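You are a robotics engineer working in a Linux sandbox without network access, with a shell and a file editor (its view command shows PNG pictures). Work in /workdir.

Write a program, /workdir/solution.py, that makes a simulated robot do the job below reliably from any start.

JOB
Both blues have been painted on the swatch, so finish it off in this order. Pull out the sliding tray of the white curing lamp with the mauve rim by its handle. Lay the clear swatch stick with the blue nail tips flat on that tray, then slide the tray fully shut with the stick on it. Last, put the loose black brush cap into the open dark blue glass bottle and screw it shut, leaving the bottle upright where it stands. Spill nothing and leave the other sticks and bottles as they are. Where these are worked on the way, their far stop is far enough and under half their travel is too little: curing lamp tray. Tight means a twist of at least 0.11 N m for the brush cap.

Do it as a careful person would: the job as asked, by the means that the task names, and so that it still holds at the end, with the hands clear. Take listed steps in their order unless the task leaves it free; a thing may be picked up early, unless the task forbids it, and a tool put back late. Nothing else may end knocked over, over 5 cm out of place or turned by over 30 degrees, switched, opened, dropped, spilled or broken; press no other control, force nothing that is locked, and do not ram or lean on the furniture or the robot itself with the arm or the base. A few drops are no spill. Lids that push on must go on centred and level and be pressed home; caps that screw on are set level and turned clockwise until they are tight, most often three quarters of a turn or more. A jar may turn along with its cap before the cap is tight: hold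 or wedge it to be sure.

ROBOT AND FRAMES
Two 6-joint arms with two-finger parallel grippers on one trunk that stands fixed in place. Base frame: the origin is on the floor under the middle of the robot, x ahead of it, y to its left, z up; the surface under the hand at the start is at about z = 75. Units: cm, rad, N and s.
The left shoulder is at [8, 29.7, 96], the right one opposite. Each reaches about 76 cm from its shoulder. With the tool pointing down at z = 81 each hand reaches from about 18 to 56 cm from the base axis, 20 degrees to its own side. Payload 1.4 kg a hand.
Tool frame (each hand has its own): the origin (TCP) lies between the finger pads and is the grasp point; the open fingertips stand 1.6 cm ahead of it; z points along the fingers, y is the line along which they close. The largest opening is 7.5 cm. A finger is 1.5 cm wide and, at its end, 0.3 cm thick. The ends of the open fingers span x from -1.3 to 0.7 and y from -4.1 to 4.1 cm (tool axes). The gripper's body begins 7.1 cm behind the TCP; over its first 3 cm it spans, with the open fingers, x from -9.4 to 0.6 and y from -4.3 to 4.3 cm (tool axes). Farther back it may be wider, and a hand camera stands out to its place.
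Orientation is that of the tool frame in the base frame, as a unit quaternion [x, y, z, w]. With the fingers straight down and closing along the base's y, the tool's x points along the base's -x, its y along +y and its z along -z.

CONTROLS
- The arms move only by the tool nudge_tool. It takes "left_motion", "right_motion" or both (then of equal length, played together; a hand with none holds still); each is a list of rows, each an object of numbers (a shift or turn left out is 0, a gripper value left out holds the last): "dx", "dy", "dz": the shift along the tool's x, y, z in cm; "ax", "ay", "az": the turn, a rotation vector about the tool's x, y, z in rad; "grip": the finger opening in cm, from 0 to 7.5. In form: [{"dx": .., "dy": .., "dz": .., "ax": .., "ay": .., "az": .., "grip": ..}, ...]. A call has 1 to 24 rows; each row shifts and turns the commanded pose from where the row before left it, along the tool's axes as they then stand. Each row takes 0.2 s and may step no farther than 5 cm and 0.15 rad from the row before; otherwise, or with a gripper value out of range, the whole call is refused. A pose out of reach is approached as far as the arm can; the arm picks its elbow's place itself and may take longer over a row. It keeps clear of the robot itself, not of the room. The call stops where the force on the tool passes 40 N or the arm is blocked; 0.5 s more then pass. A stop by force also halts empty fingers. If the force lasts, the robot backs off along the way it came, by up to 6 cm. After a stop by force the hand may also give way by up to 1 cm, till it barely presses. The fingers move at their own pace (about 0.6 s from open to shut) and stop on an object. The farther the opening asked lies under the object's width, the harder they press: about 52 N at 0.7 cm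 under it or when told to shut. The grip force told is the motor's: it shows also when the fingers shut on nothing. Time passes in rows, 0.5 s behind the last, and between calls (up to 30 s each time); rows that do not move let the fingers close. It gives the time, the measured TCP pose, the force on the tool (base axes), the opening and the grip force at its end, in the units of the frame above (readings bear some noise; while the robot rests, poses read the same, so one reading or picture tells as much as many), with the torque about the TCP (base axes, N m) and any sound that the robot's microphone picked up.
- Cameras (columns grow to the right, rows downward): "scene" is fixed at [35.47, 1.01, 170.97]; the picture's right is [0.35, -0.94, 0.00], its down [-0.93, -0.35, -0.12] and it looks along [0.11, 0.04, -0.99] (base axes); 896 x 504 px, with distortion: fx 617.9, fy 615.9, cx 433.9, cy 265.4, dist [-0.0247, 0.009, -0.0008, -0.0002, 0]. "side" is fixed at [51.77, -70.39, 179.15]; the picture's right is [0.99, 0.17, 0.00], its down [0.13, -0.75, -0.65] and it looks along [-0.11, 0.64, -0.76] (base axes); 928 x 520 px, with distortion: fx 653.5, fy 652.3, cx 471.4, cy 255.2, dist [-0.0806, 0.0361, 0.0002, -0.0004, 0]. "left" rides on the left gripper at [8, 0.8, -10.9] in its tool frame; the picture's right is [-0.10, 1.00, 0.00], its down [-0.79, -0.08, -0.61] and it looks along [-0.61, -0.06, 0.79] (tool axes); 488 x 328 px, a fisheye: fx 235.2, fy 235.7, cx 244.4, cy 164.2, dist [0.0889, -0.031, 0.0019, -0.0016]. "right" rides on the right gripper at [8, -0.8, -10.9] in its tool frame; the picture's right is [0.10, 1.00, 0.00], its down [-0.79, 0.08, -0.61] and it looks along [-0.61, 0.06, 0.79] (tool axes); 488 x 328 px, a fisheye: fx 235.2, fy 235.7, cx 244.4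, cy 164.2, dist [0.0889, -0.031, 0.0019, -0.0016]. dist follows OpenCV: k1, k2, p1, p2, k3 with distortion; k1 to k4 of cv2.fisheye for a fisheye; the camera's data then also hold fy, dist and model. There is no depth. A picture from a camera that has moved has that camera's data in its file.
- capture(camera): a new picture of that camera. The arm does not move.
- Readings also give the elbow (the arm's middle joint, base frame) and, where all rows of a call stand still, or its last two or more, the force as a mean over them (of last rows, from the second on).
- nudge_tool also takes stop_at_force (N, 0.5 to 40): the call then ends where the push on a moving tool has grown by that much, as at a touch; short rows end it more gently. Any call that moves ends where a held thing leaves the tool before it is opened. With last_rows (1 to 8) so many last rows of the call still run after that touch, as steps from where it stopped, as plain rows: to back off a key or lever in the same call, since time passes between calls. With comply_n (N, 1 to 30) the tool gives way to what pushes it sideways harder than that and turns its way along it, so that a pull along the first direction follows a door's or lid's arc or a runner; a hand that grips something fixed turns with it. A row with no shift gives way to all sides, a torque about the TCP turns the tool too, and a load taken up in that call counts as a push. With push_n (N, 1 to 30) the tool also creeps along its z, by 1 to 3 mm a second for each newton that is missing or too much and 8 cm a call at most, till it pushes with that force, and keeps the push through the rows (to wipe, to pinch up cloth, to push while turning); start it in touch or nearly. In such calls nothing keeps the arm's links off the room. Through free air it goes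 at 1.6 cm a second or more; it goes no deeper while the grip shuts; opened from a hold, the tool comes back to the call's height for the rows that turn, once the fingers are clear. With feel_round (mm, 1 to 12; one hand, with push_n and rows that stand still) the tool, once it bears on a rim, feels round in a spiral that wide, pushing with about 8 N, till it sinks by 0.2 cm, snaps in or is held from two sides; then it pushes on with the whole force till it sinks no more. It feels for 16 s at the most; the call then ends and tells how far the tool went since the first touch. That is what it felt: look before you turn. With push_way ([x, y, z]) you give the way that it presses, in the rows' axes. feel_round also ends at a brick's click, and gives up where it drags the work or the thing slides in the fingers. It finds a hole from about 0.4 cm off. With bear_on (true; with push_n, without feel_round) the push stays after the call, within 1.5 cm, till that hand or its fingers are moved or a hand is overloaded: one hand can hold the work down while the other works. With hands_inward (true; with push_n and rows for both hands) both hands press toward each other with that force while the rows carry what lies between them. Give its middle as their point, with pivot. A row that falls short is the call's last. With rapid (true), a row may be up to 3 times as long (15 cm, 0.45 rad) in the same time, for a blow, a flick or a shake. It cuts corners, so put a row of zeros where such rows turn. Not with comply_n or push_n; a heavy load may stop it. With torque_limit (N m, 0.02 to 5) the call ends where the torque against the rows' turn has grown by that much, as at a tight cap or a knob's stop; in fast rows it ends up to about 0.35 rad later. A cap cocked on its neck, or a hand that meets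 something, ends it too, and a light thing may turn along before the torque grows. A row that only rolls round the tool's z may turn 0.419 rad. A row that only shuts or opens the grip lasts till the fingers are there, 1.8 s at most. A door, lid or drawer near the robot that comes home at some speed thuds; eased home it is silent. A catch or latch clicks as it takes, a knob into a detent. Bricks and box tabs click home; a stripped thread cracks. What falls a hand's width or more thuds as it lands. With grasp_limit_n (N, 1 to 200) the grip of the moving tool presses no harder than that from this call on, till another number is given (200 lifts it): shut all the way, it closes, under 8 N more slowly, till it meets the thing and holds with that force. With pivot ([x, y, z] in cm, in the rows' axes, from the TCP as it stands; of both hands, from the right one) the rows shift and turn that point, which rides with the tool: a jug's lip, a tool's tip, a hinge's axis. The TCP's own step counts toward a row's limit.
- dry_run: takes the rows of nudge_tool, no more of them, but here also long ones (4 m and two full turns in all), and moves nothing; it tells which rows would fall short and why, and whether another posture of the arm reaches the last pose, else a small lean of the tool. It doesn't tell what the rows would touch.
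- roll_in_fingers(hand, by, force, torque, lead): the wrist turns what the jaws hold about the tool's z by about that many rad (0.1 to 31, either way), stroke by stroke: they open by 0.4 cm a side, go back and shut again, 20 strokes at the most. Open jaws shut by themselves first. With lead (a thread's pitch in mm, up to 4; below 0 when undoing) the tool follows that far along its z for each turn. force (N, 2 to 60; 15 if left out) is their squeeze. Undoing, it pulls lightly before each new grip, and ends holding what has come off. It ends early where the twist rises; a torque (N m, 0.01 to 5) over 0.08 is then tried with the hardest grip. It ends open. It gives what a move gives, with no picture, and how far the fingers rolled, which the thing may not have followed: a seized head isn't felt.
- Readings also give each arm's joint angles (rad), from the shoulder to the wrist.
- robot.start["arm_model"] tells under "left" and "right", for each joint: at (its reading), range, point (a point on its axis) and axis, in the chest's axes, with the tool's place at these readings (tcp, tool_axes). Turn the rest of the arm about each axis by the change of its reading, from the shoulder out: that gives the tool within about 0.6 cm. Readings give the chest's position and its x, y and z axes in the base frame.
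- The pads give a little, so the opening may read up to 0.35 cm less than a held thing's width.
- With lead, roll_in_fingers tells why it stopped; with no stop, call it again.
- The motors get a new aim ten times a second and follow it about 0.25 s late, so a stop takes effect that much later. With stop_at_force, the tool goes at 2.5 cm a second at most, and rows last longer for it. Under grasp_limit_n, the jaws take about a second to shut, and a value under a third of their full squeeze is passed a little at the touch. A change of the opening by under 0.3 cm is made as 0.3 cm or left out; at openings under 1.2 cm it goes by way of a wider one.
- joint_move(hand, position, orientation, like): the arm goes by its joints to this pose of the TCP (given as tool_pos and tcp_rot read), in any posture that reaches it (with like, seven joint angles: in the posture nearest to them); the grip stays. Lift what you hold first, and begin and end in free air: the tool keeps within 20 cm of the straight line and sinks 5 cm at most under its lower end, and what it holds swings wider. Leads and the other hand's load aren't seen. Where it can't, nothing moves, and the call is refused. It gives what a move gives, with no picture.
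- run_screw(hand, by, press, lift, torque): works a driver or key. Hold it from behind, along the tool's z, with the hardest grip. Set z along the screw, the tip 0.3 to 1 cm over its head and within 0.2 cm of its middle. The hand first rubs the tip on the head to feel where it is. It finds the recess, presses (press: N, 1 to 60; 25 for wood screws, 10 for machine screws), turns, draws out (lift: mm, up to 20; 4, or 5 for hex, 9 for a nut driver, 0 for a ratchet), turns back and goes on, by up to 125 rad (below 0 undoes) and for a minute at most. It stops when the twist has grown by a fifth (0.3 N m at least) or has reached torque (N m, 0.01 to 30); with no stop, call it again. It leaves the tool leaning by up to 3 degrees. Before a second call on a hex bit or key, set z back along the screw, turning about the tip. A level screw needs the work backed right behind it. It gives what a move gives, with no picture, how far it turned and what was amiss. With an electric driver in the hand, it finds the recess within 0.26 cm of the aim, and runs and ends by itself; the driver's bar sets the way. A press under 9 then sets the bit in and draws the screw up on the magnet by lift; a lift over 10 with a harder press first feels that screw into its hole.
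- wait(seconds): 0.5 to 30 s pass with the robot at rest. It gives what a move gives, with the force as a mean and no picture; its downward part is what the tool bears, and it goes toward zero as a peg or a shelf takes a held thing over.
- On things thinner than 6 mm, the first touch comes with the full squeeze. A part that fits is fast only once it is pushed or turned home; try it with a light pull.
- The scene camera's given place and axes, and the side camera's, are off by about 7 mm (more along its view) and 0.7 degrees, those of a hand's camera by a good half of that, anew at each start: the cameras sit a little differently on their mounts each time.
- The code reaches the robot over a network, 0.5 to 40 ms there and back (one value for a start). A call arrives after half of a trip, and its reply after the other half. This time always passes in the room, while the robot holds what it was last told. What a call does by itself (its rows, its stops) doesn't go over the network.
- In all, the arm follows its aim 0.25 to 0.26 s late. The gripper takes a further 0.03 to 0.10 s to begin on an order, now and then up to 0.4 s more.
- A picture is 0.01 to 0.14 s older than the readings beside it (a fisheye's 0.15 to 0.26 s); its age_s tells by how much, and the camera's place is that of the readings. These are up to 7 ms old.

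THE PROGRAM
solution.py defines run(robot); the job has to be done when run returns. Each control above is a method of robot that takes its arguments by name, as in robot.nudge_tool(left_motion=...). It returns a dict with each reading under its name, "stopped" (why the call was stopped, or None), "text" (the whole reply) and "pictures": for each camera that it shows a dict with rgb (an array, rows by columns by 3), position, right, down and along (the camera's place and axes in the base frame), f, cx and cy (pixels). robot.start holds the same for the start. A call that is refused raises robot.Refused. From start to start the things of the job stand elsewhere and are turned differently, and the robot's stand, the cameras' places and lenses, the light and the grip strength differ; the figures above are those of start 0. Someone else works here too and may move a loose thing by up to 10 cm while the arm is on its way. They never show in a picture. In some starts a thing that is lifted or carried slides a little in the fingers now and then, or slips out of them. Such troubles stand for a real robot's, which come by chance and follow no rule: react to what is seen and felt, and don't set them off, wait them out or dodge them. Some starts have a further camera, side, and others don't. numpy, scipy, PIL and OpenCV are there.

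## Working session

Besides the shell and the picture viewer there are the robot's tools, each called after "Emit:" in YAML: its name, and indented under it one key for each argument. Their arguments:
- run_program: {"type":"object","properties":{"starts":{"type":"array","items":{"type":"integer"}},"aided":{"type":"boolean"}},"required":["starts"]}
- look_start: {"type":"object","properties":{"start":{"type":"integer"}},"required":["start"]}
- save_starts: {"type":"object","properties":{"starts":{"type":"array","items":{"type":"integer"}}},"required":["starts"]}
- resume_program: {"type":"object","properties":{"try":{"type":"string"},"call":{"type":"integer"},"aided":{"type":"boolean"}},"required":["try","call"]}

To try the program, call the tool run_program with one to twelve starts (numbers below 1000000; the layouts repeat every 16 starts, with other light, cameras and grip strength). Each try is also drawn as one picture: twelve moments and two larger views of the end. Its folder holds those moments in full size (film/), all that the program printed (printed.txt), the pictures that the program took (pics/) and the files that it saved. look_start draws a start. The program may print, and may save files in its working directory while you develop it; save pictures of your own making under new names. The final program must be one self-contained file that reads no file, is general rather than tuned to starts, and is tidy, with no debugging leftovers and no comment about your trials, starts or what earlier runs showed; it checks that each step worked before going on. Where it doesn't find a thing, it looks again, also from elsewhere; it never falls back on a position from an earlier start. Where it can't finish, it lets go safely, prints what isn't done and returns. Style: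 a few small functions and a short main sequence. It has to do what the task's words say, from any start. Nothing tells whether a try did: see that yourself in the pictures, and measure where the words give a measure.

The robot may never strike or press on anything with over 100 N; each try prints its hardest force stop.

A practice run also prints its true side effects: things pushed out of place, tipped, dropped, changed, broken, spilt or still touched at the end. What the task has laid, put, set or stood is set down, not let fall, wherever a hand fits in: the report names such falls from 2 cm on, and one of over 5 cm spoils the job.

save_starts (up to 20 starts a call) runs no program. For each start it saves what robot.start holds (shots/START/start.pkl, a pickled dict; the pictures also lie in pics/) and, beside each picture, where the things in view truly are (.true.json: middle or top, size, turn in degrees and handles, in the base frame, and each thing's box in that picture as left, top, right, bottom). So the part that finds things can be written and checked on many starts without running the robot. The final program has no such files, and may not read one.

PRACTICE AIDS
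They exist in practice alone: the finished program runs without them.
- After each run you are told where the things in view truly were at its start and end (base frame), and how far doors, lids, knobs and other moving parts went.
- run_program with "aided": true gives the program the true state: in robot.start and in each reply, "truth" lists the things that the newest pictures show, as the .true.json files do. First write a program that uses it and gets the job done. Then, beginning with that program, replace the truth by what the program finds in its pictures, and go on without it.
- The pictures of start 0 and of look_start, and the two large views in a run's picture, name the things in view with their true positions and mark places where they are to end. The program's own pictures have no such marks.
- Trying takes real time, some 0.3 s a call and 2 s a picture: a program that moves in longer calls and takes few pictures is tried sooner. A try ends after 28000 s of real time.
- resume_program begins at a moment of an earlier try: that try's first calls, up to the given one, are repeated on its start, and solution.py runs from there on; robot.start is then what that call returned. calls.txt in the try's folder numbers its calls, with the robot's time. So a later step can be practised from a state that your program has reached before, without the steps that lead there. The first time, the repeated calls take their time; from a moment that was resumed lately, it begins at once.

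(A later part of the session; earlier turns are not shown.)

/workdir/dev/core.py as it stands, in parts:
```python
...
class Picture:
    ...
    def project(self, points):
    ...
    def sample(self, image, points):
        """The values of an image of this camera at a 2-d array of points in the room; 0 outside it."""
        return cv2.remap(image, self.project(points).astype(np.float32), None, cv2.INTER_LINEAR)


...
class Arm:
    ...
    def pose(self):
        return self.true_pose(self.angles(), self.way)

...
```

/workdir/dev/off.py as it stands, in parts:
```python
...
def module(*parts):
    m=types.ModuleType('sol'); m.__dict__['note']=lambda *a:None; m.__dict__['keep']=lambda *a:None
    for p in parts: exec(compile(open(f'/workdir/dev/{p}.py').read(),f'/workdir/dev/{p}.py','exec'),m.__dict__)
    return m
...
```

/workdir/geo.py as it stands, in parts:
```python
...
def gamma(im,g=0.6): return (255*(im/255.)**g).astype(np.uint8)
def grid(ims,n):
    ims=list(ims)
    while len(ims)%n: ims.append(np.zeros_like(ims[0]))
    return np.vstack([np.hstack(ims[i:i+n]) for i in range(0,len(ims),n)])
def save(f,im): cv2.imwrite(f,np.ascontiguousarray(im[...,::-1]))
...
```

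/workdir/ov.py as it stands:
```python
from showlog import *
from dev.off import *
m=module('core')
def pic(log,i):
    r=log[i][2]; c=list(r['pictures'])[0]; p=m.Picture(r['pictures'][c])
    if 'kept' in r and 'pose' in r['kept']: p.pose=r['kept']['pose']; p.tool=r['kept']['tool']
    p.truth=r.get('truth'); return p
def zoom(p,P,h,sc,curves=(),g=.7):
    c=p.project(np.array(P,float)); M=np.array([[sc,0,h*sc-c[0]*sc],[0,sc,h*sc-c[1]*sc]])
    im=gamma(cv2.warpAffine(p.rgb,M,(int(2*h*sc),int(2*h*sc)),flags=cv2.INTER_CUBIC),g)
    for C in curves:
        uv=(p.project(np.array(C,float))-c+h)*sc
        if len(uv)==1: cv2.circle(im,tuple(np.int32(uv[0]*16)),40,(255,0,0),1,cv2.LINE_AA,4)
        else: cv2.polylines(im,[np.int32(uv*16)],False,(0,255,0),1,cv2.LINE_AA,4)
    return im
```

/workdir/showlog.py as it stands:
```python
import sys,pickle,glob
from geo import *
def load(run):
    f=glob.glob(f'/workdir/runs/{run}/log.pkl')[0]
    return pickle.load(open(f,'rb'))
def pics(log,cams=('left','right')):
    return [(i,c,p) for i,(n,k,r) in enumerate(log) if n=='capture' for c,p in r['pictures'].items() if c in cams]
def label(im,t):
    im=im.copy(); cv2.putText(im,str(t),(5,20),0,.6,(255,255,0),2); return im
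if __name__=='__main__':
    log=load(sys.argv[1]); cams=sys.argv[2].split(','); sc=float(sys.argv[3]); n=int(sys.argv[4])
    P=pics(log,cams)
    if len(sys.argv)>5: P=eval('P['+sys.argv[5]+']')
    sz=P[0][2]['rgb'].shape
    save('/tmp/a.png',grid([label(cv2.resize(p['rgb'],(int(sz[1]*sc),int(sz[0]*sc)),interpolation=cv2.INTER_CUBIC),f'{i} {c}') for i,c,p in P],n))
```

Emit:
run_program:
  starts: [0,2,3,6,21,28]
  aided: true

```text
start 0: the program ran to its end; ended at 199 s after 135 calls; force stops 0; side effects: polish blue/cap is still touched; picture: runs/024_start0/film.png
truly, at the start (base frame, cm): curing lamp tray middle [70.7, 14.5, 76.2], slid to 0.0 (shut 0.0, open 12.5); blue swatch stick middle [45.8, 19.4, 75.2], turned -151.0 degrees; curing lamp bed top [72.0, 14.5, 76.2], turned -90.0 degrees; blue polish bottle middle [46.3, 1.4, 77.6], turned -166.0 degrees; brush cap middle [41.7, -10.2, 75.9], turned -90.0 degrees; practice tip stick middle [51.3, 40.3, 75.2], turned -90.0 degrees; practice tip stick middle [54.4, 40.2, 75.2], turned -92.0 degrees; practice tip stick middle [57.5, 39.0, 75.2], turned -89.0 degrees; thirty second button middle [67.5, 18.1, 84.3], slid to -0.0 (shut 0.0, open 0.2); sixty second button middle [67.5, 14.5, 84.3], slid to -0.0 (shut 0.0, open 0.2); dryer fan middle [67.6, 37.5, 83.2], turned to -0.0 degrees (shut 0.0, open 360.0); ninety-nine second button middle [67.5, 10.9, 84.3], slid to -0.0 (shut 0.0, open 0.2); yellow swatch stick middle [59.5, -2.4, 75.3], turned 179.0 degrees; nail dryer middle [68.0, 37.5, 79.9], turned -90.0 degrees; brush cap middle [57.8, -22.4, 76.0], turned -47.0 degrees; green swatch stick middle [58.1, -26.3, 75.3], turned -177.0 degrees
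truly, at the end (base frame, cm): curing lamp tray middle [70.7, 14.5, 76.2], slid to 0.0 (shut 0.0, open 12.5); blue swatch stick middle [45.8, 19.4, 75.2], turned -151.0 degrees; blue polish bottle middle [46.3, 1.4, 77.6], turned -166.0 degrees; brush cap middle [46.0, 1.5, 84.8], turned -175.0 degrees; ninety-nine second button middle [67.5, 10.9, 84.3], slid to -0.0 (shut 0.0, open 0.2); sixty second button middle [67.5, 14.5, 84.3], slid to -0.0 (shut 0.0, open 0.2); thirty second button middle [67.5, 18.1, 84.3], slid to -0.0 (shut 0.0, open 0.2); yellow swatch stick middle [59.5, -2.4, 75.3], turned 179.0 degrees; gel curing lamp middle [73.0, 14.5, 79.6], turned -90.0 degrees; practice tip stick middle [57.5, 39.0, 75.2], turned -89.0 degrees; practice tip stick middle [51.3, 40.3, 75.2], turned -90.0 degrees; practice tip stick middle [54.4, 40.2, 75.2], turned -92.0 degrees; brush cap middle [57.8, -22.4, 76.0], turned -47.0 degrees; dryer switch middle [72.4, 31.7, 76.8], turned to -12.0 degrees (shut -12.0, open 12.0); dryer fan middle [67.6, 37.5, 83.2], turned to -0.0 degrees (shut 0.0, open 360.0); brush cap middle [76.5, -4.5, 79.3], turned -102.0 degrees
truly, parts that move: curing lamp tray slides from 0 (shut) to 125 (open) mm: 0 at the start, 0 to 0 on the way, 0 at the end; thirty second button slides from 0 (shut) to 2 (open) mm: -0 at the start, -0 to -0 on the way, -0 at the end; sixty second button slides from 0 (shut) to 2 (open) mm: -0 at the start, -0 to -0 on the way, -0 at the end; dryer fan turns from 0 (shut) to 360 (open) degrees: -0 at the start, -0 to -0 on the way, -0 at the end; ninety-nine second button slides from 0 (shut) to 2 (open) mm: -0 at the start, -0 to -0 on the way, -0 at the end; dryer switch turns from -12 (shut) to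 12 (open) degrees: -12 at the start, -12 to -12 on the way, -12 at the end

start 2: the program ran to its end; ended at 188 s after 125 calls; force stops 0; side effects: polish blue/cap is still touched; picture: runs/024_start2/film.png
truly, at the start (base frame, cm): curing lamp tray middle [70.7, 9.5, 76.2], slid to 0.0 (shut 0.0, open 12.5); blue swatch stick middle [32.1, 6.1, 75.2], turned -165.0 degrees; blue polish bottle middle [43.3, -6.2, 77.6], turned 44.0 degrees; brush cap middle [41.7, -15.2, 75.9], turned -90.0 degrees; yellow swatch stick middle [59.5, -7.4, 75.3], turned 179.0 degrees; practice tip stick middle [51.3, 35.3, 75.2], turned -90.0 degrees; brush cap middle [57.8, -27.4, 76.0], turned -47.0 degrees; practice tip stick middle [54.4, 35.2, 75.2], turned -92.0 degrees; green swatch stick middle [58.1, -31.3, 75.3], turned -177.0 degrees; practice tip stick middle [57.5, 34.0, 75.2], turned -89.0 degrees; ninety-nine second button middle [67.5, 5.9, 84.3], slid to -0.0 (shut 0.0, open 0.2); sixty second button middle [67.5, 9.5, 84.3], slid to -0.0 (shut 0.0, open 0.2); blue gel bottle middle [65.4, -28.9, 77.7], turned -4.0 degrees; spray bottle middle [61.6, 72.0, 100.5], turned -160.0 degrees; flowered work mat middle [65.8, -28.0, 75.1], turned -90.0 degrees; thirty second button middle [67.5, 13.1, 84.3], slid to -0.0 (shut 0.0, open 0.2)
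truly, at the end (base frame, cm): curing lamp tray middle [70.7, 9.5, 76.2], slid to 0.0 (shut 0.0, open 12.5); blue swatch stick middle [32.1, 6.1, 75.2], turned -165.0 degrees; blue polish bottle middle [43.3, -6.2, 77.6], turned 44.0 degrees; brush cap middle [43.2, -5.8, 84.7], turned -175.0 degrees; yellow swatch stick middle [59.5, -7.4, 75.3], turned 179.0 degrees; ninety-nine second button middle [67.5, 5.9, 84.3], slid to -0.0 (shut 0.0, open 0.2); brush cap middle [57.8, -27.4, 76.0], turned -47.0 degrees; sixty second button middle [67.5, 9.5, 84.3], slid to -0.0 (shut 0.0, open 0.2); green swatch stick middle [58.1, -31.3, 75.3], turned -177.0 degrees; thirty second button middle [67.5, 13.1, 84.3], slid to -0.0 (shut 0.0, open 0.2); blue gel bottle middle [65.4, -28.9, 77.7], turned -4.0 degrees; flowered work mat middle [65.8, -28.0, 75.1], turned -90.0 degrees; brush cap middle [72.5, -22.4, 79.3], turned -102.0 degrees; brush cap middle [76.5, -9.5, 79.3], turned -102.0 degrees; pink gel bottle middle [72.5, -22.4, 77.7], turned -102.0 degrees; orange gel bottle middle [76.5, -9.5, 77.7], turned -102.0 degrees
truly, parts that move: curing lamp tray slides from 0 (shut) to 125 (open) mm: 0 at the start, 0 to 0 on the way, 0 at the end; ninety-nine second button slides from 0 (shut) to 2 (open) mm: -0 at the start, -0 to -0 on the way, -0 at the end; sixty second button slides from 0 (shut) to 2 (open) mm: -0 at the start, -0 to -0 on the way, -0 at the end; thirty second button slides from 0 (shut) to 2 (open) mm: -0 at the start, -0 to -0 on the way, -0 at the end; dryer fan turns from 0 (shut) to 360 (open) degrees: -0 at the start, -0 to -0 on the way, -0 at the end; dryer switch turns from -12 (shut) to 12 (open) degrees: -12 at the start, -12 to -12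 on the way, -12 at the end

start 3: the program ran to its end; ended at 193 s after 130 calls; force stops 0; side effects: polish blue/cap is still touched; picture: runs/024_start3/film.png
truly, at the start (base frame, cm): curing lamp tray middle [70.7, 14.5, 76.2], slid to 0.0 (shut 0.0, open 12.5); blue swatch stick middle [35.1, 25.3, 75.2], turned -42.0 degrees; curing lamp bed top [72.0, 14.5, 76.2], turned -90.0 degrees; blue polish bottle middle [39.4, -16.6, 77.6], turned -28.0 degrees; brush cap middle [41.7, -10.2, 75.9], turned -90.0 degrees; practice tip stick middle [51.3, 40.3, 75.2], turned -90.0 degrees; thirty second button middle [67.5, 18.1, 84.3], slid to -0.0 (shut 0.0, open 0.2); brush cap middle [57.8, -22.4, 76.0], turned -47.0 degrees; sixty second button middle [67.5, 14.5, 84.3], slid to -0.0 (shut 0.0, open 0.2); ninety-nine second button middle [67.5, 10.9, 84.3], slid to -0.0 (shut 0.0, open 0.2); practice tip stick middle [54.4, 40.2, 75.2], turned -92.0 degrees; yellow swatch stick middle [59.5, -2.4, 75.3], turned 179.0 degrees; practice tip stick middle [57.5, 39.0, 75.2], turned -89.0 degrees; green swatch stick middle [58.1, -26.3, 75.3], turned -177.0 degrees; dryer fan middle [67.6, 37.5, 83.2], turned to -0.0 degrees (shut 0.0, open 360.0); blue gel bottle middle [65.4, -23.9, 77.7], turned -4.0 degrees
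truly, at the end (base frame, cm): curing lamp tray middle [70.7, 14.5, 76.2], slid to 0.0 (shut 0.0, open 12.5); blue swatch stick middle [35.1, 25.3, 75.2], turned -42.0 degrees; blue polish bottle middle [39.4, -16.6, 77.6], turned -28.0 degrees; brush cap middle [39.6, -16.4, 84.9], turned -176.0 degrees; yellow swatch stick middle [59.5, -2.4, 75.3], turned 179.0 degrees; brush cap middle [57.8, -22.4, 76.0], turned -47.0 degrees; green swatch stick middle [58.1, -26.3, 75.3], turned -177.0 degrees; blue gel bottle middle [65.4, -23.9, 77.7], turned -4.0 degrees; pink swatch stick middle [57.8, -37.2, 75.3], turned -179.0 degrees; flowered work mat middle [65.8, -23.0, 75.1], turned -90.0 degrees; ninety-nine second button middle [67.5, 10.9, 84.3], slid to -0.0 (shut 0.0, open 0.2); brush cap middle [68.1, -29.6, 79.3], turned -117.0 degrees; orange swatch stick middle [58.2, -40.3, 75.3], turned 178.0 degrees; sixty second button middle [67.5, 14.5, 84.3], slid to -0.0 (shut 0.0, open 0.2); green gel bottle middle [68.1, -29.6, 77.7], turned -117.0 degrees; brush cap middle [72.5, -17.4, 79.3], turned -102.0 degrees
truly, parts that move: curing lamp tray slides from 0 (shut) to 125 (open) mm: 0 at the start, 0 to 0 on the way, 0 at the end; thirty second button slides from 0 (shut) to 2 (open) mm: -0 at the start, -0 to -0 on the way, -0 at the end; sixty second button slides from 0 (shut) to 2 (open) mm: -0 at the start, -0 to -0 on the way, -0 at the end; ninety-nine second button slides from 0 (shut) to 2 (open) mm: -0 at the start, -0 to -0 on the way, -0 at the end; dryer fan turns from 0 (shut) to 360 (open) degrees: -0 at the start, -0 to -0 on the way, -0 at the end; dryer switch turns from -12 (shut) to 12 (open) degrees: -12 at the start, -12 to -12 on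 the way, -12 at the end

start 6: the program ran to its end; ended at 197 s after 130 calls; force stops 0; side effects: polish blue/cap is still touched; picture: runs/024_start6/film.png
truly, at the start (base frame, cm): curing lamp tray middle [70.7, 14.5, 76.2], slid to 0.0 (shut 0.0, open 12.5); blue swatch stick middle [35.9, 24.7, 75.2], turned 13.0 degrees; curing lamp bed top [72.0, 14.5, 76.2], turned -90.0 degrees; blue polish bottle middle [39.3, -1.8, 77.6], turned -28.0 degrees; brush cap middle [41.7, -10.2, 75.9], turned -90.0 degrees; practice tip stick middle [51.3, 40.3, 75.2], turned -90.0 degrees; practice tip stick middle [54.4, 40.2, 75.2], turned -92.0 degrees; thirty second button middle [67.5, 18.1, 84.3], slid to -0.0 (shut 0.0, open 0.2); sixty second button middle [67.5, 14.5, 84.3], slid to -0.0 (shut 0.0, open 0.2); practice tip stick middle [57.5, 39.0, 75.2], turned -89.0 degrees; ninety-nine second button middle [67.5, 10.9, 84.3], slid to -0.0 (shut 0.0, open 0.2); dryer fan middle [67.6, 37.5, 83.2], turned to -0.0 degrees (shut 0.0, open 360.0); yellow swatch stick middle [59.5, -2.4, 75.3], turned 179.0 degrees; nail dryer middle [68.0, 37.5, 79.9], turned -90.0 degrees; gel curing lamp middle [73.0, 14.5, 79.6], turned -90.0 degrees; brush cap middle [57.8, -22.4, 76.0], turned -47.0 degrees
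truly, at the end (base frame, cm): curing lamp tray middle [70.7, 14.5, 76.2], slid to 0.0 (shut 0.0, open 12.5); blue swatch stick middle [35.9, 24.7, 75.2], turned 13.0 degrees; curing lamp bed top [72.0, 14.5, 76.2], turned -90.0 degrees; blue polish bottle middle [39.3, -1.8, 77.6], turned -28.0 degrees; brush cap middle [39.1, -1.6, 84.5], turned -175.0 degrees; yellow swatch stick middle [59.5, -2.4, 75.3], turned 179.0 degrees; ninety-nine second button middle [67.5, 10.9, 84.3], slid to -0.0 (shut 0.0, open 0.2); sixty second button middle [67.5, 14.5, 84.3], slid to -0.0 (shut 0.0, open 0.2); thirty second button middle [67.5, 18.1, 84.3], slid to -0.0 (shut 0.0, open 0.2); brush cap middle [57.8, -22.4, 76.0], turned -47.0 degrees; gel curing lamp middle [73.0, 14.5, 79.6], turned -90.0 degrees; practice tip stick middle [51.3, 40.3, 75.2], turned -90.0 degrees; green swatch stick middle [58.1, -26.3, 75.3], turned -177.0 degrees; practice tip stick middle [54.4, 40.2, 75.2], turned -92.0 degrees; practice tip stick middle [57.5, 39.0, 75.2], turned -89.0 degrees; brush cap middle [76.5, -4.5, 79.3], turned -102.0 degrees
truly, parts that move: curing lamp tray slides from 0 (shut) to 125 (open) mm: 0 at the start, 0 to 0 on the way, 0 at the end; thirty second button slides from 0 (shut) to 2 (open) mm: -0 at the start, -0 to -0 on the way, -0 at the end; sixty second button slides from 0 (shut) to 2 (open) mm: -0 at the start, -0 to -0 on the way, -0 at the end; ninety-nine second button slides from 0 (shut) to 2 (open) mm: -0 at the start, -0 to -0 on the way, -0 at the end; dryer fan turns from 0 (shut) to 360 (open) degrees: -0 at the start, -0 to -0 on the way, -0 at the end; dryer switch turns from -12 (shut) to 12 (open) degrees: -12 at the start, -12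 to -12 on the way, -12 at the end

start 21: the program ran to its end; ended at 195 s after 131 calls; force stops 0; side effects: polish blue/cap is still touched; picture: runs/024_start21/film.png
truly, at the start (base frame, cm): curing lamp tray middle [70.7, 4.5, 76.2], slid to 0.0 (shut 0.0, open 12.5); blue swatch stick middle [28.2, 13.2, 75.2], turned 93.0 degrees; blue polish bottle middle [31.5, -14.3, 77.6], turned -42.0 degrees; brush cap middle [41.7, -20.2, 75.9], turned -90.0 degrees; yellow swatch stick middle [59.5, -12.4, 75.3], turned 179.0 degrees; practice tip stick middle [51.3, 30.3, 75.2], turned -90.0 degrees; brush cap middle [57.8, -32.4, 76.0], turned -47.0 degrees; practice tip stick middle [54.4, 30.2, 75.2], turned -92.0 degrees; spray bottle middle [61.6, 67.0, 100.5], turned -160.0 degrees; green swatch stick middle [58.1, -36.3, 75.3], turned -177.0 degrees; ninety-nine second button middle [67.5, 0.9, 84.3], slid to -0.0 (shut 0.0, open 0.2); practice tip stick middle [57.5, 29.0, 75.2], turned -89.0 degrees; sixty second button middle [67.5, 4.5, 84.3], slid to -0.0 (shut 0.0, open 0.2); thirty second button middle [67.5, 8.1, 84.3], slid to -0.0 (shut 0.0, open 0.2); blue gel bottle middle [65.4, -33.9, 77.7], turned -4.0 degrees
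truly, at the end (base frame, cm): curing lamp tray middle [70.7, 4.5, 76.2], slid to 0.0 (shut 0.0, open 12.5); blue swatch stick middle [28.2, 13.2, 75.2], turned 93.0 degrees; curing lamp bed top [72.0, 4.5, 76.2], turned -90.0 degrees; blue polish bottle middle [31.5, -14.3, 77.6], turned -42.0 degrees; brush cap middle [31.7, -14.1, 84.4], turned -175.0 degrees; yellow swatch stick middle [59.5, -12.4, 75.3], turned 179.0 degrees; brush cap middle [57.8, -32.4, 76.0], turned -47.0 degrees; green swatch stick middle [58.1, -36.3, 75.3], turned -177.0 degrees; ninety-nine second button middle [67.5, 0.9, 84.3], slid to -0.0 (shut 0.0, open 0.2); practice tip stick middle [51.3, 30.3, 75.2], turned -90.0 degrees; sixty second button middle [67.5, 4.5, 84.3], slid to -0.0 (shut 0.0, open 0.2); thirty second button middle [67.5, 8.1, 84.3], slid to -0.0 (shut 0.0, open 0.2); practice tip stick middle [54.4, 30.2, 75.2], turned -92.0 degrees; blue gel bottle middle [65.4, -33.9, 77.7], turned -4.0 degrees; flowered work mat middle [65.8, -33.0, 75.1], turned -90.0 degrees; practice tip stick middle [57.5, 29.0, 75.2], turned -89.0 degrees
truly, parts that move: curing lamp tray slides from 0 (shut) to 125 (open) mm: 0 at the start, 0 to 0 on the way, 0 at the end; ninety-nine second button slides from 0 (shut) to 2 (open) mm: -0 at the start, -0 to -0 on the way, -0 at the end; sixty second button slides from 0 (shut) to 2 (open) mm: -0 at the start, -0 to -0 on the way, -0 at the end; thirty second button slides from 0 (shut) to 2 (open) mm: -0 at the start, -0 to -0 on the way, -0 at the end; dryer fan turns from 0 (shut) to 360 (open) degrees: -0 at the start, -0 to -0 on the way, -0 at the end; dryer switch turns from -12 (shut) to 12 (open) degrees: -12 at the start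, -12 to -12 on the way, -12 at the end

start 28: the program ran to its end; ended at 196 s after 130 calls; force stops 0; side effects: polish blue/cap is still touched; picture: runs/024_start28/film.png
truly, at the start (base frame, cm): curing lamp tray middle [70.7, 9.5, 76.2], slid to 0.0 (shut 0.0, open 12.5); blue swatch stick middle [46.4, 11.6, 75.2], turned 104.0 degrees; curing lamp bed top [72.0, 9.5, 76.2], turned -90.0 degrees; blue polish bottle middle [35.9, -4.1, 77.6], turned -83.0 degrees; brush cap middle [41.7, -15.2, 75.9], turned -90.0 degrees; yellow swatch stick middle [59.5, -7.4, 75.3], turned 179.0 degrees; brush cap middle [57.8, -27.4, 76.0], turned -47.0 degrees; practice tip stick middle [51.3, 35.3, 75.2], turned -90.0 degrees; green swatch stick middle [58.1, -31.3, 75.3], turned -177.0 degrees; practice tip stick middle [54.4, 35.2, 75.2], turned -92.0 degrees; practice tip stick middle [57.5, 34.0, 75.2], turned -89.0 degrees; thirty second button middle [67.5, 13.1, 84.3], slid to -0.0 (shut 0.0, open 0.2); sixty second button middle [67.5, 9.5, 84.3], slid to -0.0 (shut 0.0, open 0.2); blue gel bottle middle [65.4, -28.9, 77.7], turned -4.0 degrees; ninety-nine second button middle [67.5, 5.9, 84.3], slid to -0.0 (shut 0.0, open 0.2); flowered work mat middle [65.8, -28.0, 75.1], turned -90.0 degrees
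truly, at the end (base frame, cm): curing lamp tray middle [70.7, 9.5, 76.2], slid to 0.0 (shut 0.0, open 12.5); blue swatch stick middle [46.4, 11.6, 75.2], turned 104.0 degrees; curing lamp bed top [72.0, 9.5, 76.2], turned -90.0 degrees; blue polish bottle middle [35.9, -4.1, 77.6], turned -83.0 degrees; brush cap middle [35.8, -3.8, 84.6], turned -175.0 degrees; yellow swatch stick middle [59.5, -7.4, 75.3], turned 179.0 degrees; sixty second button middle [67.5, 9.5, 84.3], slid to -0.0 (shut 0.0, open 0.2); ninety-nine second button middle [67.5, 5.9, 84.3], slid to -0.0 (shut 0.0, open 0.2); thirty second button middle [67.5, 13.1, 84.3], slid to -0.0 (shut 0.0, open 0.2); practice tip stick middle [51.3, 35.3, 75.2], turned -90.0 degrees; practice tip stick middle [54.4, 35.2, 75.2], turned -92.0 degrees; practice tip stick middle [57.5, 34.0, 75.2], turned -89.0 degrees; gel curing lamp middle [73.0, 9.5, 79.6], turned -90.0 degrees; brush cap middle [57.8, -27.4, 76.0], turned -47.0 degrees; dryer fan middle [67.6, 32.5, 83.2], turned to -0.0 degrees (shut 0.0, open 360.0); green swatch stick middle [58.1, -31.3, 75.3], turned -177.0 degrees
truly, parts that move: curing lamp tray slides from 0 (shut) to 125 (open) mm: 0 at the start, 0 to 0 on the way, 0 at the end; thirty second button slides from 0 (shut) to 2 (open) mm: -0 at the start, -0 to -0 on the way, -0 at the end; sixty second button slides from 0 (shut) to 2 (open) mm: -0 at the start, -0 to -0 on the way, -0 at the end; ninety-nine second button slides from 0 (shut) to 2 (open) mm: -0 at the start, -0 to -0 on the way, -0 at the end; dryer fan turns from 0 (shut) to 360 (open) degrees: -0 at the start, -0 to -0 on the way, -0 at the end; dryer switch turns from -12 (shut) to 12 (open) degrees: -12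 at the start, -12 to -12 on the way, -12 at the end
```

```bash
cd /workdir; grep -h 'approach\|view -\|took' runs/024_start*/notes.txt | cut -c1-150 | tr '\n' ';'; echo; grep -h 'tip\|True\|False\|glide' runs/024_start21/notes.txt | tail -32; python3 - <<'EOF'
from ov import *
def upright(p,place,res=0.03):
    a=np.cross([0,0,1],p.pose[:3,3]-place); a/=np.linalg.norm(a)
    U,V=np.meshgrid(np.arange(-2.5,2.5,res),np.arange(6,-6.5,-res))
    return gamma(p.sample(p.rgb,place+U[...,None]*a+V[...,None]*np.array([0,0,1.])),.8)
ims=[]
for s in (0,2,3,6,21,28):
    log=load(f'024_start{s}'); I=[i for i,c,_ in pics(log,('left',)) if 'neck' in log[i][2]['kept']]
    for i in I[:-5]: ims.append(label(upright(pic(log,i),log[i][2]['kept']['neck'],0.04),f'{s}:{i}'))
save('/tmp/a.png',grid(ims,12))
EOF
```

```text
65 approach brush cap 0.7490668892860413 [ 39.67 -10.42  75.    -0.5 ] [ 39.5  -10.46  75.    -0.5 ];73 took 1.76 14.7 [0.45 0.14 0.02];83 view -30 11 22 -35 8;88 view -45 16 20 -35 20;93 view -75 11 20 -35 20;98 view -75 16 20 -35 20;103 view -120 16 24 0 20;108 view -120 11 24 0 20;65 approach brush cap 0.7854334712028503 [ 40.39 -15.91  75.    -0.5 ] [ 40.13 -15.75  75.    -2.  ];73 took 1.76 12.0 [ 0.28 -0.04  0.06];83 view -30 11 22 -35 8;88 view -45 16 20 -35 20;93 view -75 11 20 -35 20;98 view -75 16 18 -35 20;65 approach brush cap 0.74555903673172 [ 40.17 -20.21  75.     0.  ] [ 39.96 -20.05  75.    -2.5 ];73 took 1.77 14.5 [ 0.21 -0.07  0.07];84 view -45 16 20 35 20;89 view -75 11 24 0 20;94 view -75 16 22 0 20;99 view -120 16 18 -35 20;104 view -120 11 20 -35 20;65 approach brush cap 0.7427715063095093 [ 40.13 -15.46  75.     0.5 ] [ 39.92 -15.42  75.    -0.5 ];73 took 1.77 14.4 [0.18 0.06 0.07];83 view -45 16 20 35 20;88 view -75 11 22 0 20;93 view -75 16 18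 -35 20;98 view -120 16 22 -20 20;103 view -120 11 24 0 20;65 approach brush cap 0.7563315629959106 [ 40.13 -10.58  75.    -0.5 ] [ 39.87 -10.54  75.    -0.5 ];73 took 1.77 11.8 [0.2  0.05 0.12];83 view -45 16 20 -35 20;88 view -75 11 20 -35 20;93 view -75 16 18 -35 20;98 view -120 16 18 -35 20;103 view -120 11 20 -35 8;65 approach brush cap 0.7459603548049927 [ 40.08 -10.29  75.    -0.5 ] [ 39.83 -10.21  75.    -1.  ];73 took 1.76 13.8 [0.48 0.11 0.02];83 view -45 16 20 -35 20;88 view -75 11 20 -35 20;93 view -75 16 20 -35 20;98 view -120 16 22 35 20;103 view -120 11 24 0 20;
68    glide [-1.09 -1.14 -0.52] [0.6 0.1 2.6]
69    glide [ 0.09 -0.48  0.31] [-0.9 -0.1  2. ]
70    glide [0.54 0.33 0.03] [-0.6 -0.6  3.2]
71    glide [0.18 0.34 0.46] [-0.2  1.2  2.9]
80    glide [ 0.16 -0.55 -0.59] [-3.   0.6  1.9]
81    glide [ 1.78 -0.54  0.56] [-0.1 -0.1  2.3]
82    glide [-0.1  -0.15 -0.03] [-1.7 -0.3  2.3]
110    glide [3.05 0.37 0.78] [ 4.2 -2.4 -1.8]
111    glide [-0.21  0.36 -0.75] [-3.3  0.8  1.2]
113 tip [ 31.63 -14.23  81.12]
113 (0.3, 0, 0) True [31.7, -14.0, 84.8] 1 [31.5, -14.3, 77.6] 0 -42.0
114    glide [-0.37 -1.07 -0.45] [-0.3 -1.1 -2. ]
115    glide [ 1.7  -1.41  0.21] [-2.7 -0.7 -0.3]
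117 tip [ 31.83 -14.1   81.22]
117 (0.3, 0.3, 0) True [31.9, -13.9, 84.9] 1 [31.5, -14.3, 77.6] 0 -42.0
118    glide [-1.01  0.39  0.71] [ 4.  -1.4 -2. ]
119    glide [-0.12  0.72  0.9 ] [ 3.3  0.2 -0.9]
120    glide [-0.38  1.01  0.94] [ 1.8  0.2 -1.3]
122 tip [ 31.28 -14.13  81.3 ]
122 (0, 0, 0) True [31.3, -13.9, 85.0] 0 [31.5, -14.3, 77.6] 0 -42.0
123    glide [-0.39  0.25  0.16] [1.9 0.8 0.7]
124    glide [0.37 0.29 0.74] [-1.4  0.1  1.9]
125    glide [1.32 0.32 0.11] [0.5 0.8 1.5]
127 tip [ 31.28 -14.32  80.71]
127 (-0.2, -0.1, -0.5) True [31.3, -14.1, 84.4] 1 [31.5, -14.3, 77.6] 0 -42.0
128    glide [ 0.29 -0.09 -0.5 ] [-1.4  0.6  0.1]
129    glide [ 3.04 -0.55  0.98] [ 1.7 -0.4  0.7]
131 tip [ 31.67 -14.31  80.8 ]
131 (0, 0, -0.5) True [31.7, -14.1, 84.4] 1 [31.5, -14.3, 77.6] 0 -42.0
```

View /tmp/a.png

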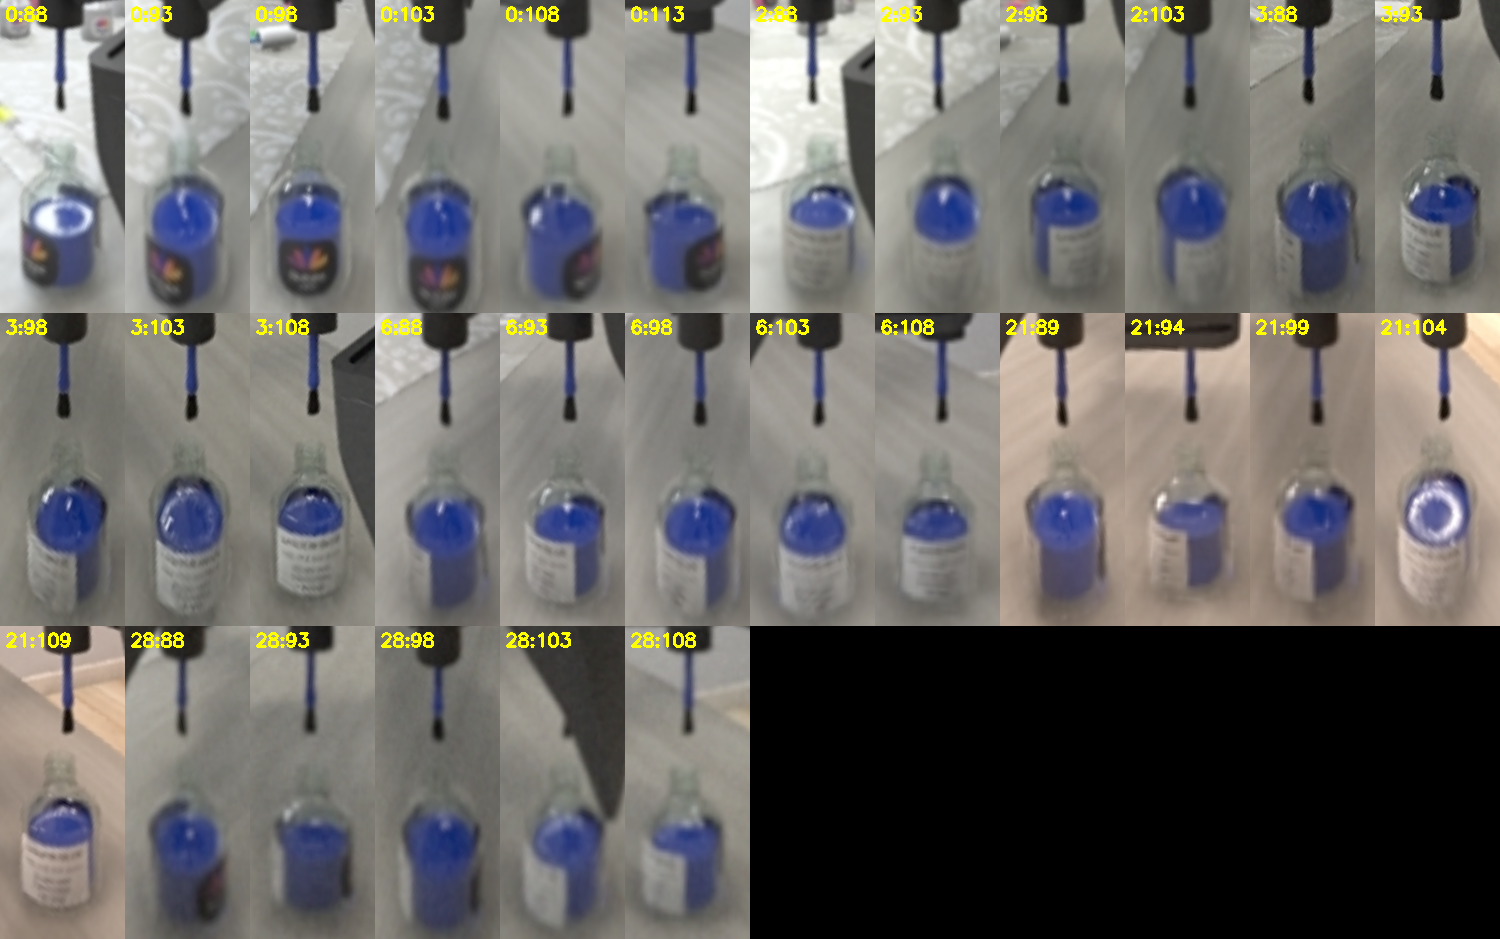

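```bash
cd /workdir; cat > dev/tline.py <<'EOF'
import sys; sys.path.insert(0,'/workdir')
from ov import *
mod=module('core','calib','see')
UP=np.array([0,0,1.])
def measure(p,neck,mode,thr,frac):
    across=np.cross(UP,p.pose[:3,3]-neck); across/=np.linalg.norm(across)
    us,vs=np.arange(-3,3,0.03),np.arange(-5,5,0.03)
    U,V=np.meshgrid(us,vs); plane=neck+U[...,None]*across+V[...,None]*UP
    rgb=np.float32(p.sample(p.rgb,plane)); grey=np.median(rgb.reshape(-1,3),0); rgb/=grey
    if mode=='lin': blue=rgb[...,2]-rgb[...,0]
    elif mode=='lin2': blue=rgb[...,2]-(rgb[...,0]+rgb[...,1])/2
    else: blue=np.log((rgb[...,2]+.05)/(rgb[...,0]+.05))
    blue=cv2.GaussianBlur(blue,(0,0),2)
    low=blue*(V<0); mask=np.uint8(low>thr*np.percentile(low[(abs(U)<1.3)&(V<-1.5)&(V>-3.5)],80))
    n,parts,st,_=cv2.connectedComponentsWithStats(mask); k=1+st[1:,4].argmax()
    hull=cv2.fillConvexPoly(np.zeros_like(mask),cv2.convexHull(cv2.findNonZero(np.uint8(parts==k))),1)>0
    d=p.pose[:3,3]-neck+2.5*UP; slope=d[2]/np.hypot(*d[:2]); top=V[hull].max()
    part=hull&(V>top-frac*1.35*slope)
    bu,bv=U[part].mean(),top-1.35*slope
    up=blue*(V>0.3); w=np.clip(up-0.35*up.max(),0,None)
    n,parts,st,_=cv2.connectedComponentsWithStats(np.uint8(w>0)); k=1+st[1:,4].argmax(); w=w*(parts==k)
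    s=w>0; a,b=np.polyfit(V[s],U[s],1,w=np.sqrt(w[s])); sv=V[s].min()
    return across,bu,bv,np.average(U[s],weights=w[s]),sv,a,slope
D=[]
for s in (0,2,3,6,21,28):
    log=load(f'024_start{s}'); I=[i for i,c,_ in pics(log,('left',)) if 'neck' in log[i][2]['kept']]
    for i in I[:-5]:
        if (s,i)!=(28,103): D.append((s,i,pic(log,i),log[i][2]['kept']))
if __name__=='__main__':
  for mode,thr,frac in [(m_,t,f) for m_ in('lin','lin2','log') for t in(.35,.5) for f in (.7,1.,1.3)]:
    E=[]
    for s,i,p,k in D:
        c,b=k['true']; off=np.array(c['centre'])-b['centre']
        across,bu,bv,su,sv,a,slope=measure(p,k['neck'],mode,thr,frac)
        depth=off[:2]@(k['neck']-p.pose[:3,3])[:2]/np.hypot(*(k['neck']-p.pose[:3,3])[:2])
        E.append((su-bu-off@across,np.degrees(a),sv-bv-depth*slope-(c['foot_top_z'][0]-80.2),slope))
    E=np.array(E); st=E[:,3]>0.75
    print(mode,thr,frac,'lat rms %.3f steep %.3f flat %.3f max %.2f'%(np.sqrt((E[:,0]**2).mean()),np.sqrt((E[st,0]**2).mean()),np.sqrt((E[~st,0]**2).mean()),abs(E[:,0]).max()),'tilt rms %.2f max %.1f'%(np.sqrt((E[:,1]**2).mean()),abs(E[:,1]).max()),'h %.2f sd %.2f'%(E[:,2].mean(),E[:,2].std()))
EOF
python3 dev/tline.py; cat dev/joints.py; python3 dev/joints.py 024_start21 right 109 131
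```

```text
lin 0.35 0.7 lat rms 0.184 steep 0.173 flat 0.197 max 0.32 tilt rms 0.82 max 2.3 h 3.84 sd 0.14
lin 0.35 1.0 lat rms 0.164 steep 0.159 flat 0.171 max 0.29 tilt rms 0.82 max 2.3 h 3.84 sd 0.14
lin 0.35 1.3 lat rms 0.154 steep 0.151 flat 0.157 max 0.27 tilt rms 0.82 max 2.3 h 3.84 sd 0.14
lin 0.5 0.7 lat rms 0.183 steep 0.171 flat 0.197 max 0.31 tilt rms 0.82 max 2.3 h 3.95 sd 0.13
lin 0.5 1.0 lat rms 0.166 steep 0.160 flat 0.173 max 0.28 tilt rms 0.82 max 2.3 h 3.95 sd 0.13
lin 0.5 1.3 lat rms 0.157 steep 0.153 flat 0.161 max 0.26 tilt rms 0.82 max 2.3 h 3.95 sd 0.13
lin2 0.35 0.7 lat rms 0.190 steep 0.178 flat 0.204 max 0.33 tilt rms 0.74 max 2.0 h 3.84 sd 0.14
lin2 0.35 1.0 lat rms 0.169 steep 0.162 flat 0.176 max 0.29 tilt rms 0.74 max 2.0 h 3.84 sd 0.14
lin2 0.35 1.3 lat rms 0.157 steep 0.154 flat 0.161 max 0.27 tilt rms 0.74 max 2.0 h 3.84 sd 0.14
lin2 0.5 0.7 lat rms 0.185 steep 0.173 flat 0.200 max 0.31 tilt rms 0.74 max 2.0 h 3.95 sd 0.13
lin2 0.5 1.0 lat rms 0.167 steep 0.161 flat 0.175 max 0.27 tilt rms 0.74 max 2.0 h 3.95 sd 0.13
lin2 0.5 1.3 lat rms 0.158 steep 0.154 flat 0.163 max 0.26 tilt rms 0.74 max 2.0 h 3.95 sd 0.13
log 0.35 0.7 lat rms 0.248 steep 0.214 flat 0.284 max 0.44 tilt rms 0.61 max 1.4 h 3.75 sd 0.21
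log 0.35 1.0 lat rms 0.207 steep 0.182 flat 0.233 max 0.37 tilt rms 0.61 max 1.4 h 3.75 sd 0.21
log 0.35 1.3 lat rms 0.181 steep 0.164 flat 0.200 max 0.32 tilt rms 0.61 max 1.4 h 3.75 sd 0.21
log 0.5 0.7 lat rms 0.272 steep 0.223 flat 0.322 max 0.66 tilt rms 0.61 max 1.4 h 3.86 sd 0.23
log 0.5 1.0 lat rms 0.236 steep 0.190 flat 0.283 max 0.66 tilt rms 0.61 max 1.4 h 3.86 sd 0.23
log 0.5 1.3 lat rms 0.215 steep 0.171 flat 0.259 max 0.65 tilt rms 0.61 max 1.4 h 3.86 sd 0.23
import sys; sys.path.insert(0,'/workdir')
from ov import *
def series(run,side):
    log=load(run); a=m.Arm(Fake(log[0][2]),side); q=a.angles(); C=a.chain(q)[0]; c=q.copy(); out=[]; lastq=q
    for i,(n,k,r) in enumerate(log):
        if n not in('nudge_tool','wait'): continue
        rows=k.get(side+'_motion'); c0=c.copy(); prev=c.copy()
        for w in rows or []:
            C=C@m.frame([w.get(x,0) for x in('dx','dy','dz')],m.turn([w.get(x,0) for x in('ax','ay','az')]))
            prev=c.copy()
            for _ in range(6): c=c+a.step(c,C,.05)[0]
        a.reply=r; q=a.angles()
        if r.get('stopped') and rows: C=a.chain(q)[0]; c=q.copy()
        out.append((i,n,len(rows or []),c.copy(),q,c-prev,q-lastq,a.read('force'))); lastq=q
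    return a,out
if __name__=='__main__':
    a,out=series(sys.argv[1],sys.argv[2])
    for i,n,k,c,q,dc,dq,F in out:
        if int(sys.argv[3])<=i<=int(sys.argv[4]): print(i,n[:4],k,'c-q',np.degrees(c-q),'dq',np.degrees(dq))
110 nudg 1 c-q [-0.01 -1.58 -0.18  1.15  0.01  0.19] dq [-0.07 -0.02 -1.02 -0.03  0.07  0.16]
111 nudg 1 c-q [-0.16 -1.1  -0.19  1.59 -0.24  0.02] dq [-0.05  0.03  0.59 -0.45  0.02  0.06]
112 wait 0 c-q [-0.06 -0.99 -0.29  1.74 -0.23 -0.04] dq [-0.1  -0.11  0.1  -0.15 -0.01  0.07]
114 nudg 1 c-q [ 0.2  -1.32 -0.6   1.74 -0.6   0.24] dq [ 0.22 -0.06  0.07 -0.01 -0.13  0.09]
115 nudg 1 c-q [ 0.32 -1.4  -0.53  1.53 -0.74  0.33] dq [ 0.22  0.11 -0.56  0.09 -0.02  0.37]
116 wait 0 c-q [ 0.23 -1.45 -0.43  1.39 -0.75  0.28] dq [ 0.09  0.06 -0.1   0.14  0.01  0.06]
118 nudg 1 c-q [ 0.02 -1.92 -0.06  1.47 -0.74 -0.13] dq [ 0.04 -0.53  0.91 -0.09 -0.06 -0.03]
119 nudg 1 c-q [-0.26 -1.47 -0.08  1.57 -0.56 -0.13] dq [-0.33 -0.04  0.09 -0.12 -0.08 -0.67]
120 nudg 1 c-q [-0.3  -1.42 -0.07  1.61 -0.11 -0.2 ] dq [-0.16  0.05  0.15  0.33 -0.03  0.02]
121 wait 0 c-q [-0.26 -1.43 -0.07  1.58 -0.12 -0.16] dq [-0.04  0.   -0.    0.03  0.01 -0.04]
123 nudg 1 c-q [-0.2  -0.78 -0.19  1.37  0.23 -0.27] dq [-0.15  0.25  0.37 -0.53  0.15  0.05]
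124 nudg 1 c-q [-0.13 -0.79 -0.14  1.29  0.37 -0.25] dq [-0.07  0.14  0.1  -0.3  -0.03 -0.15]
125 nudg 1 c-q [-0.09 -0.96  0.04  1.36  0.36 -0.3 ] dq [-0.03  0.31  0.07 -0.49  0.1  -0.03]
126 wait 0 c-q [-0.09 -0.94  0.01  1.37  0.36 -0.3 ] dq [ 0.   -0.01  0.03 -0.01 -0.   -0.  ]
128 nudg 1 c-q [ 0.07 -1.01 -0.43  1.62  0.23 -0.23] dq [ 0.12  0.09 -0.06 -0.09  0.05  0.17]
129 nudg 1 c-q [ 0.25 -1.19 -0.22  1.52 -0.    0.08] dq [ 0.06  0.26 -1.09  0.52 -0.03 -0.16]
130 wait 0 c-q [ 0.21 -1.17 -0.28  1.59  0.01  0.04] dq [ 0.04 -0.02  0.06 -0.07 -0.01  0.04]
```

```bash
cd /workdir; python3 - <<'EOF'
from dev.tline import *
ims=[]
for s,i,p,k in D:
    c,b=k['true']; off=np.array(c['centre'])-b['centre']
    across,bu,bv,su,sv,a,slope=measure(p,k['neck'],'lin',.4,1.2)
    w=k['neck']-p.pose[:3,3]; px=p.project(k['neck'])
    print(s,i,'bear %4.0f slope %.2f'%(np.degrees(np.arctan2(w[1],w[0])),slope),px.round(),'bu %.2f su %.2f meas %.2f true %.2f err %.2f tilt %.1f'%(bu,su,su-bu,off@across,su-bu-off@across,np.degrees(a)),off[:2],c['tilt'],(k['tip']-k['neck']))
EOF
```

```text
0 88 bear  -30 slope 0.61 [393. 203.] bu 0.04 su -0.11 meas -0.15 true 0.06 err -0.21 tilt 0.4 [-0.3  0.1] 1 [-0.01 -0.05  0.93]
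0 93 bear  -45 slope 0.93 [366. 105.] bu -0.09 su -0.09 meas -0.00 true 0.14 err -0.14 tilt -0.2 [-0.3  0.1] 1 [-0.04 -0.03  0.88]
0 98 bear  -75 slope 0.67 [386. 147.] bu -0.12 su -0.00 meas 0.12 true 0.39 err -0.27 tilt 0.0 [-0.4  0. ] 1 [-0.05 -0.02  0.85]
0 103 bear  -75 slope 0.93 [367. 104.] bu 0.06 su 0.20 meas 0.14 true 0.39 err -0.24 tilt -0.8 [-0.4  0. ] 1 [-0.06 -0.02  0.84]
0 108 bear -120 slope 0.77 [256. 155.] bu -0.14 su 0.15 meas 0.29 true 0.35 err -0.06 tilt 0.0 [-0.4  0. ] 1 [-0.07 -0.02  0.82]
0 113 bear -120 slope 0.55 [260. 194.] bu -0.28 su 0.09 meas 0.37 true 0.35 err 0.02 tilt 0.4 [-0.4  0. ] 1 [-0.05 -0.06  0.79]
2 88 bear  -30 slope 0.60 [394. 203.] bu 0.43 su -0.04 meas -0.46 true -0.40 err -0.07 tilt 0.2 [0.1 0.4] 1 [0.08 0.01 1.04]
2 93 bear  -45 slope 0.91 [366. 108.] bu 0.38 su 0.01 meas -0.37 true -0.35 err -0.02 tilt -0.5 [0.1 0.4] 1 [0.09 0.03 1.01]
2 98 bear  -75 slope 0.67 [384. 146.] bu 0.14 su -0.02 meas -0.16 true -0.11 err -0.05 tilt -0.8 [0.  0.4] 1 [0.07 0.03 1.  ]
2 103 bear  -74 slope 1.02 [363.  96.] bu 0.19 su 0.06 meas -0.13 true -0.11 err -0.02 tilt -0.3 [0.  0.4] 1 [0.05 0.02 0.98]
3 88 bear  -44 slope 0.94 [369. 104.] bu 0.18 su -0.18 meas -0.35 true -0.14 err -0.21 tilt 1.0 [0.  0.2] 1 [ 0.14 -0.02  1.07]
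3 93 bear  -75 slope 0.67 [385. 146.] bu 0.24 su -0.06 meas -0.30 true -0.05 err -0.25 tilt 0.2 [0.  0.2] 1 [ 0.1  -0.    1.03]
3 98 bear  -75 slope 1.02 [362.  95.] bu 0.29 su 0.01 meas -0.28 true -0.05 err -0.23 tilt 0.9 [0.  0.2] 1 [ 0.09 -0.    1.02]
3 103 bear -120 slope 1.02 [363.  95.] bu 0.11 su 0.12 meas 0.01 true 0.10 err -0.09 tilt 0.2 [0.  0.2] 1 [0.08 0.01 1.  ]
3 108 bear -120 slope 0.67 [391. 195.] bu -0.07 su 0.01 meas 0.07 true 0.24 err -0.16 tilt -0.0 [-0.1  0.3] 1 [0.06 0.01 0.99]
6 88 bear  -45 slope 0.92 [369. 110.] bu 0.32 su 0.27 meas -0.06 true 0.14 err -0.19 tilt 0.3 [-0.3  0.1] 1 [-0.14 -0.02  1.01]
6 93 bear  -75 slope 0.67 [386. 151.] bu 0.24 su 0.27 meas 0.03 true 0.26 err -0.24 tilt 0.9 [-0.3  0.1] 1 [-0.12 -0.02  1.01]
6 98 bear  -75 slope 0.92 [368. 107.] bu 0.44 su 0.48 meas 0.04 true 0.26 err -0.23 tilt 0.0 [-0.3  0.1] 1 [-0.11 -0.01  1.01]
6 103 bear -120 slope 0.84 [140. 138.] bu 0.01 su 0.23 meas 0.22 true 0.31 err -0.09 tilt -0.2 [-0.3  0.1] 1 [-0.09 -0.02  0.99]
6 108 bear -120 slope 0.56 [259. 196.] bu -0.08 su 0.14 meas 0.22 true 0.31 err -0.09 tilt -0.7 [-0.3  0.1] 1 [-0.08 -0.02  0.98]
21 89 bear  -45 slope 0.91 [139. 132.] bu 0.11 su -0.07 meas -0.18 true -0.00 err -0.18 tilt -2.3 [-0.2  0.2] 0 [-0.06 -0.01  0.99]
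21 94 bear  -75 slope 0.55 [260. 198.] bu 0.06 su 0.08 meas 0.02 true 0.12 err -0.10 tilt -0.2 [-0.2  0.3] 0 [-0.07 -0.    0.97]
21 99 bear  -75 slope 0.82 [254. 153.] bu 0.16 su 0.14 meas -0.02 true 0.12 err -0.14 tilt -1.4 [-0.2  0.3] 0 [-0.07  0.01  0.97]
21 104 bear -120 slope 1.03 [358.  97.] bu 0.04 su 0.22 meas 0.19 true 0.32 err -0.14 tilt -1.5 [-0.2  0.3] 0 [-0.08  0.02  0.96]
21 109 bear -119 slope 0.66 [388. 150.] bu -0.03 su 0.16 meas 0.20 true 0.32 err -0.12 tilt -1.3 [-0.2  0.3] 0 [-0.08  0.02  0.95]
28 88 bear  -45 slope 0.92 [142. 127.] bu -0.01 su -0.25 meas -0.23 true -0.21 err -0.02 tilt 1.7 [0.  0.3] 1 [0.12 0.09 1.16]
28 93 bear  -75 slope 0.61 [260. 185.] bu 0.01 su -0.10 meas -0.12 true -0.08 err -0.04 tilt 0.4 [0.  0.3] 1 [0.1  0.08 1.14]
28 98 bear  -75 slope 1.03 [359.  95.] bu 0.13 su -0.01 meas -0.13 true 0.02 err -0.15 tilt 0.3 [-0.1  0.3] 1 [0.09 0.08 1.13]
28 108 bear -120 slope 0.56 [260. 194.] bu -0.07 su 0.01 meas 0.08 true 0.24 err -0.15 tilt 0.4 [-0.1  0.3] 1 [0.07 0.1  1.1 ]
```

```bash
cd /workdir; python3 - <<'EOF'
from dev.tline import *
ims=[];ims2=[]
for s,i,p,k in D:
    if (s,i) not in [(0,98),(0,103),(2,103),(3,93),(3,98),(6,98),(21,99),(21,104)]: continue
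    c,b=k['true']; off=np.array(c['centre'])-b['centre']; neck=k['neck']
    across,bu,bv,su,sv,a,slope=measure(p,neck,'lin',.4,1.2)
    res=0.022; U,V=np.meshgrid(np.arange(-2.1,2.1,res),np.arange(5.5,-6,-res))
    rgb=cv2.remap(p.rgb,p.project(neck+U[...,None]*across+V[...,None]*UP).astype(np.float32),None,cv2.INTER_CUBIC)
    f=np.float32(rgb); f/=np.median(f.reshape(-1,3),0)
    ch=np.uint8(np.clip((f[...,2]-f[...,0])*200+40,0,255)); ch=np.dstack([ch]*3).copy(); im=np.uint8(np.clip((f-1)*250+170,0,255))
    for q in (im,ch):
        for u,r0,r1,col in ((bu,220,500,(255,0,0)),(su,0,230,(255,0,0)),(su-off@across,220,500,(0,255,0))):
            x=int(round((u+2.1)/res)); q[r0:r1:2,x]=col
    ims.append(label(im,f'{s}:{i}')); ims2.append(ch)
save('/tmp/a.png',grid(ims+ims2,8))
EOF
```

```text
(no output)
```

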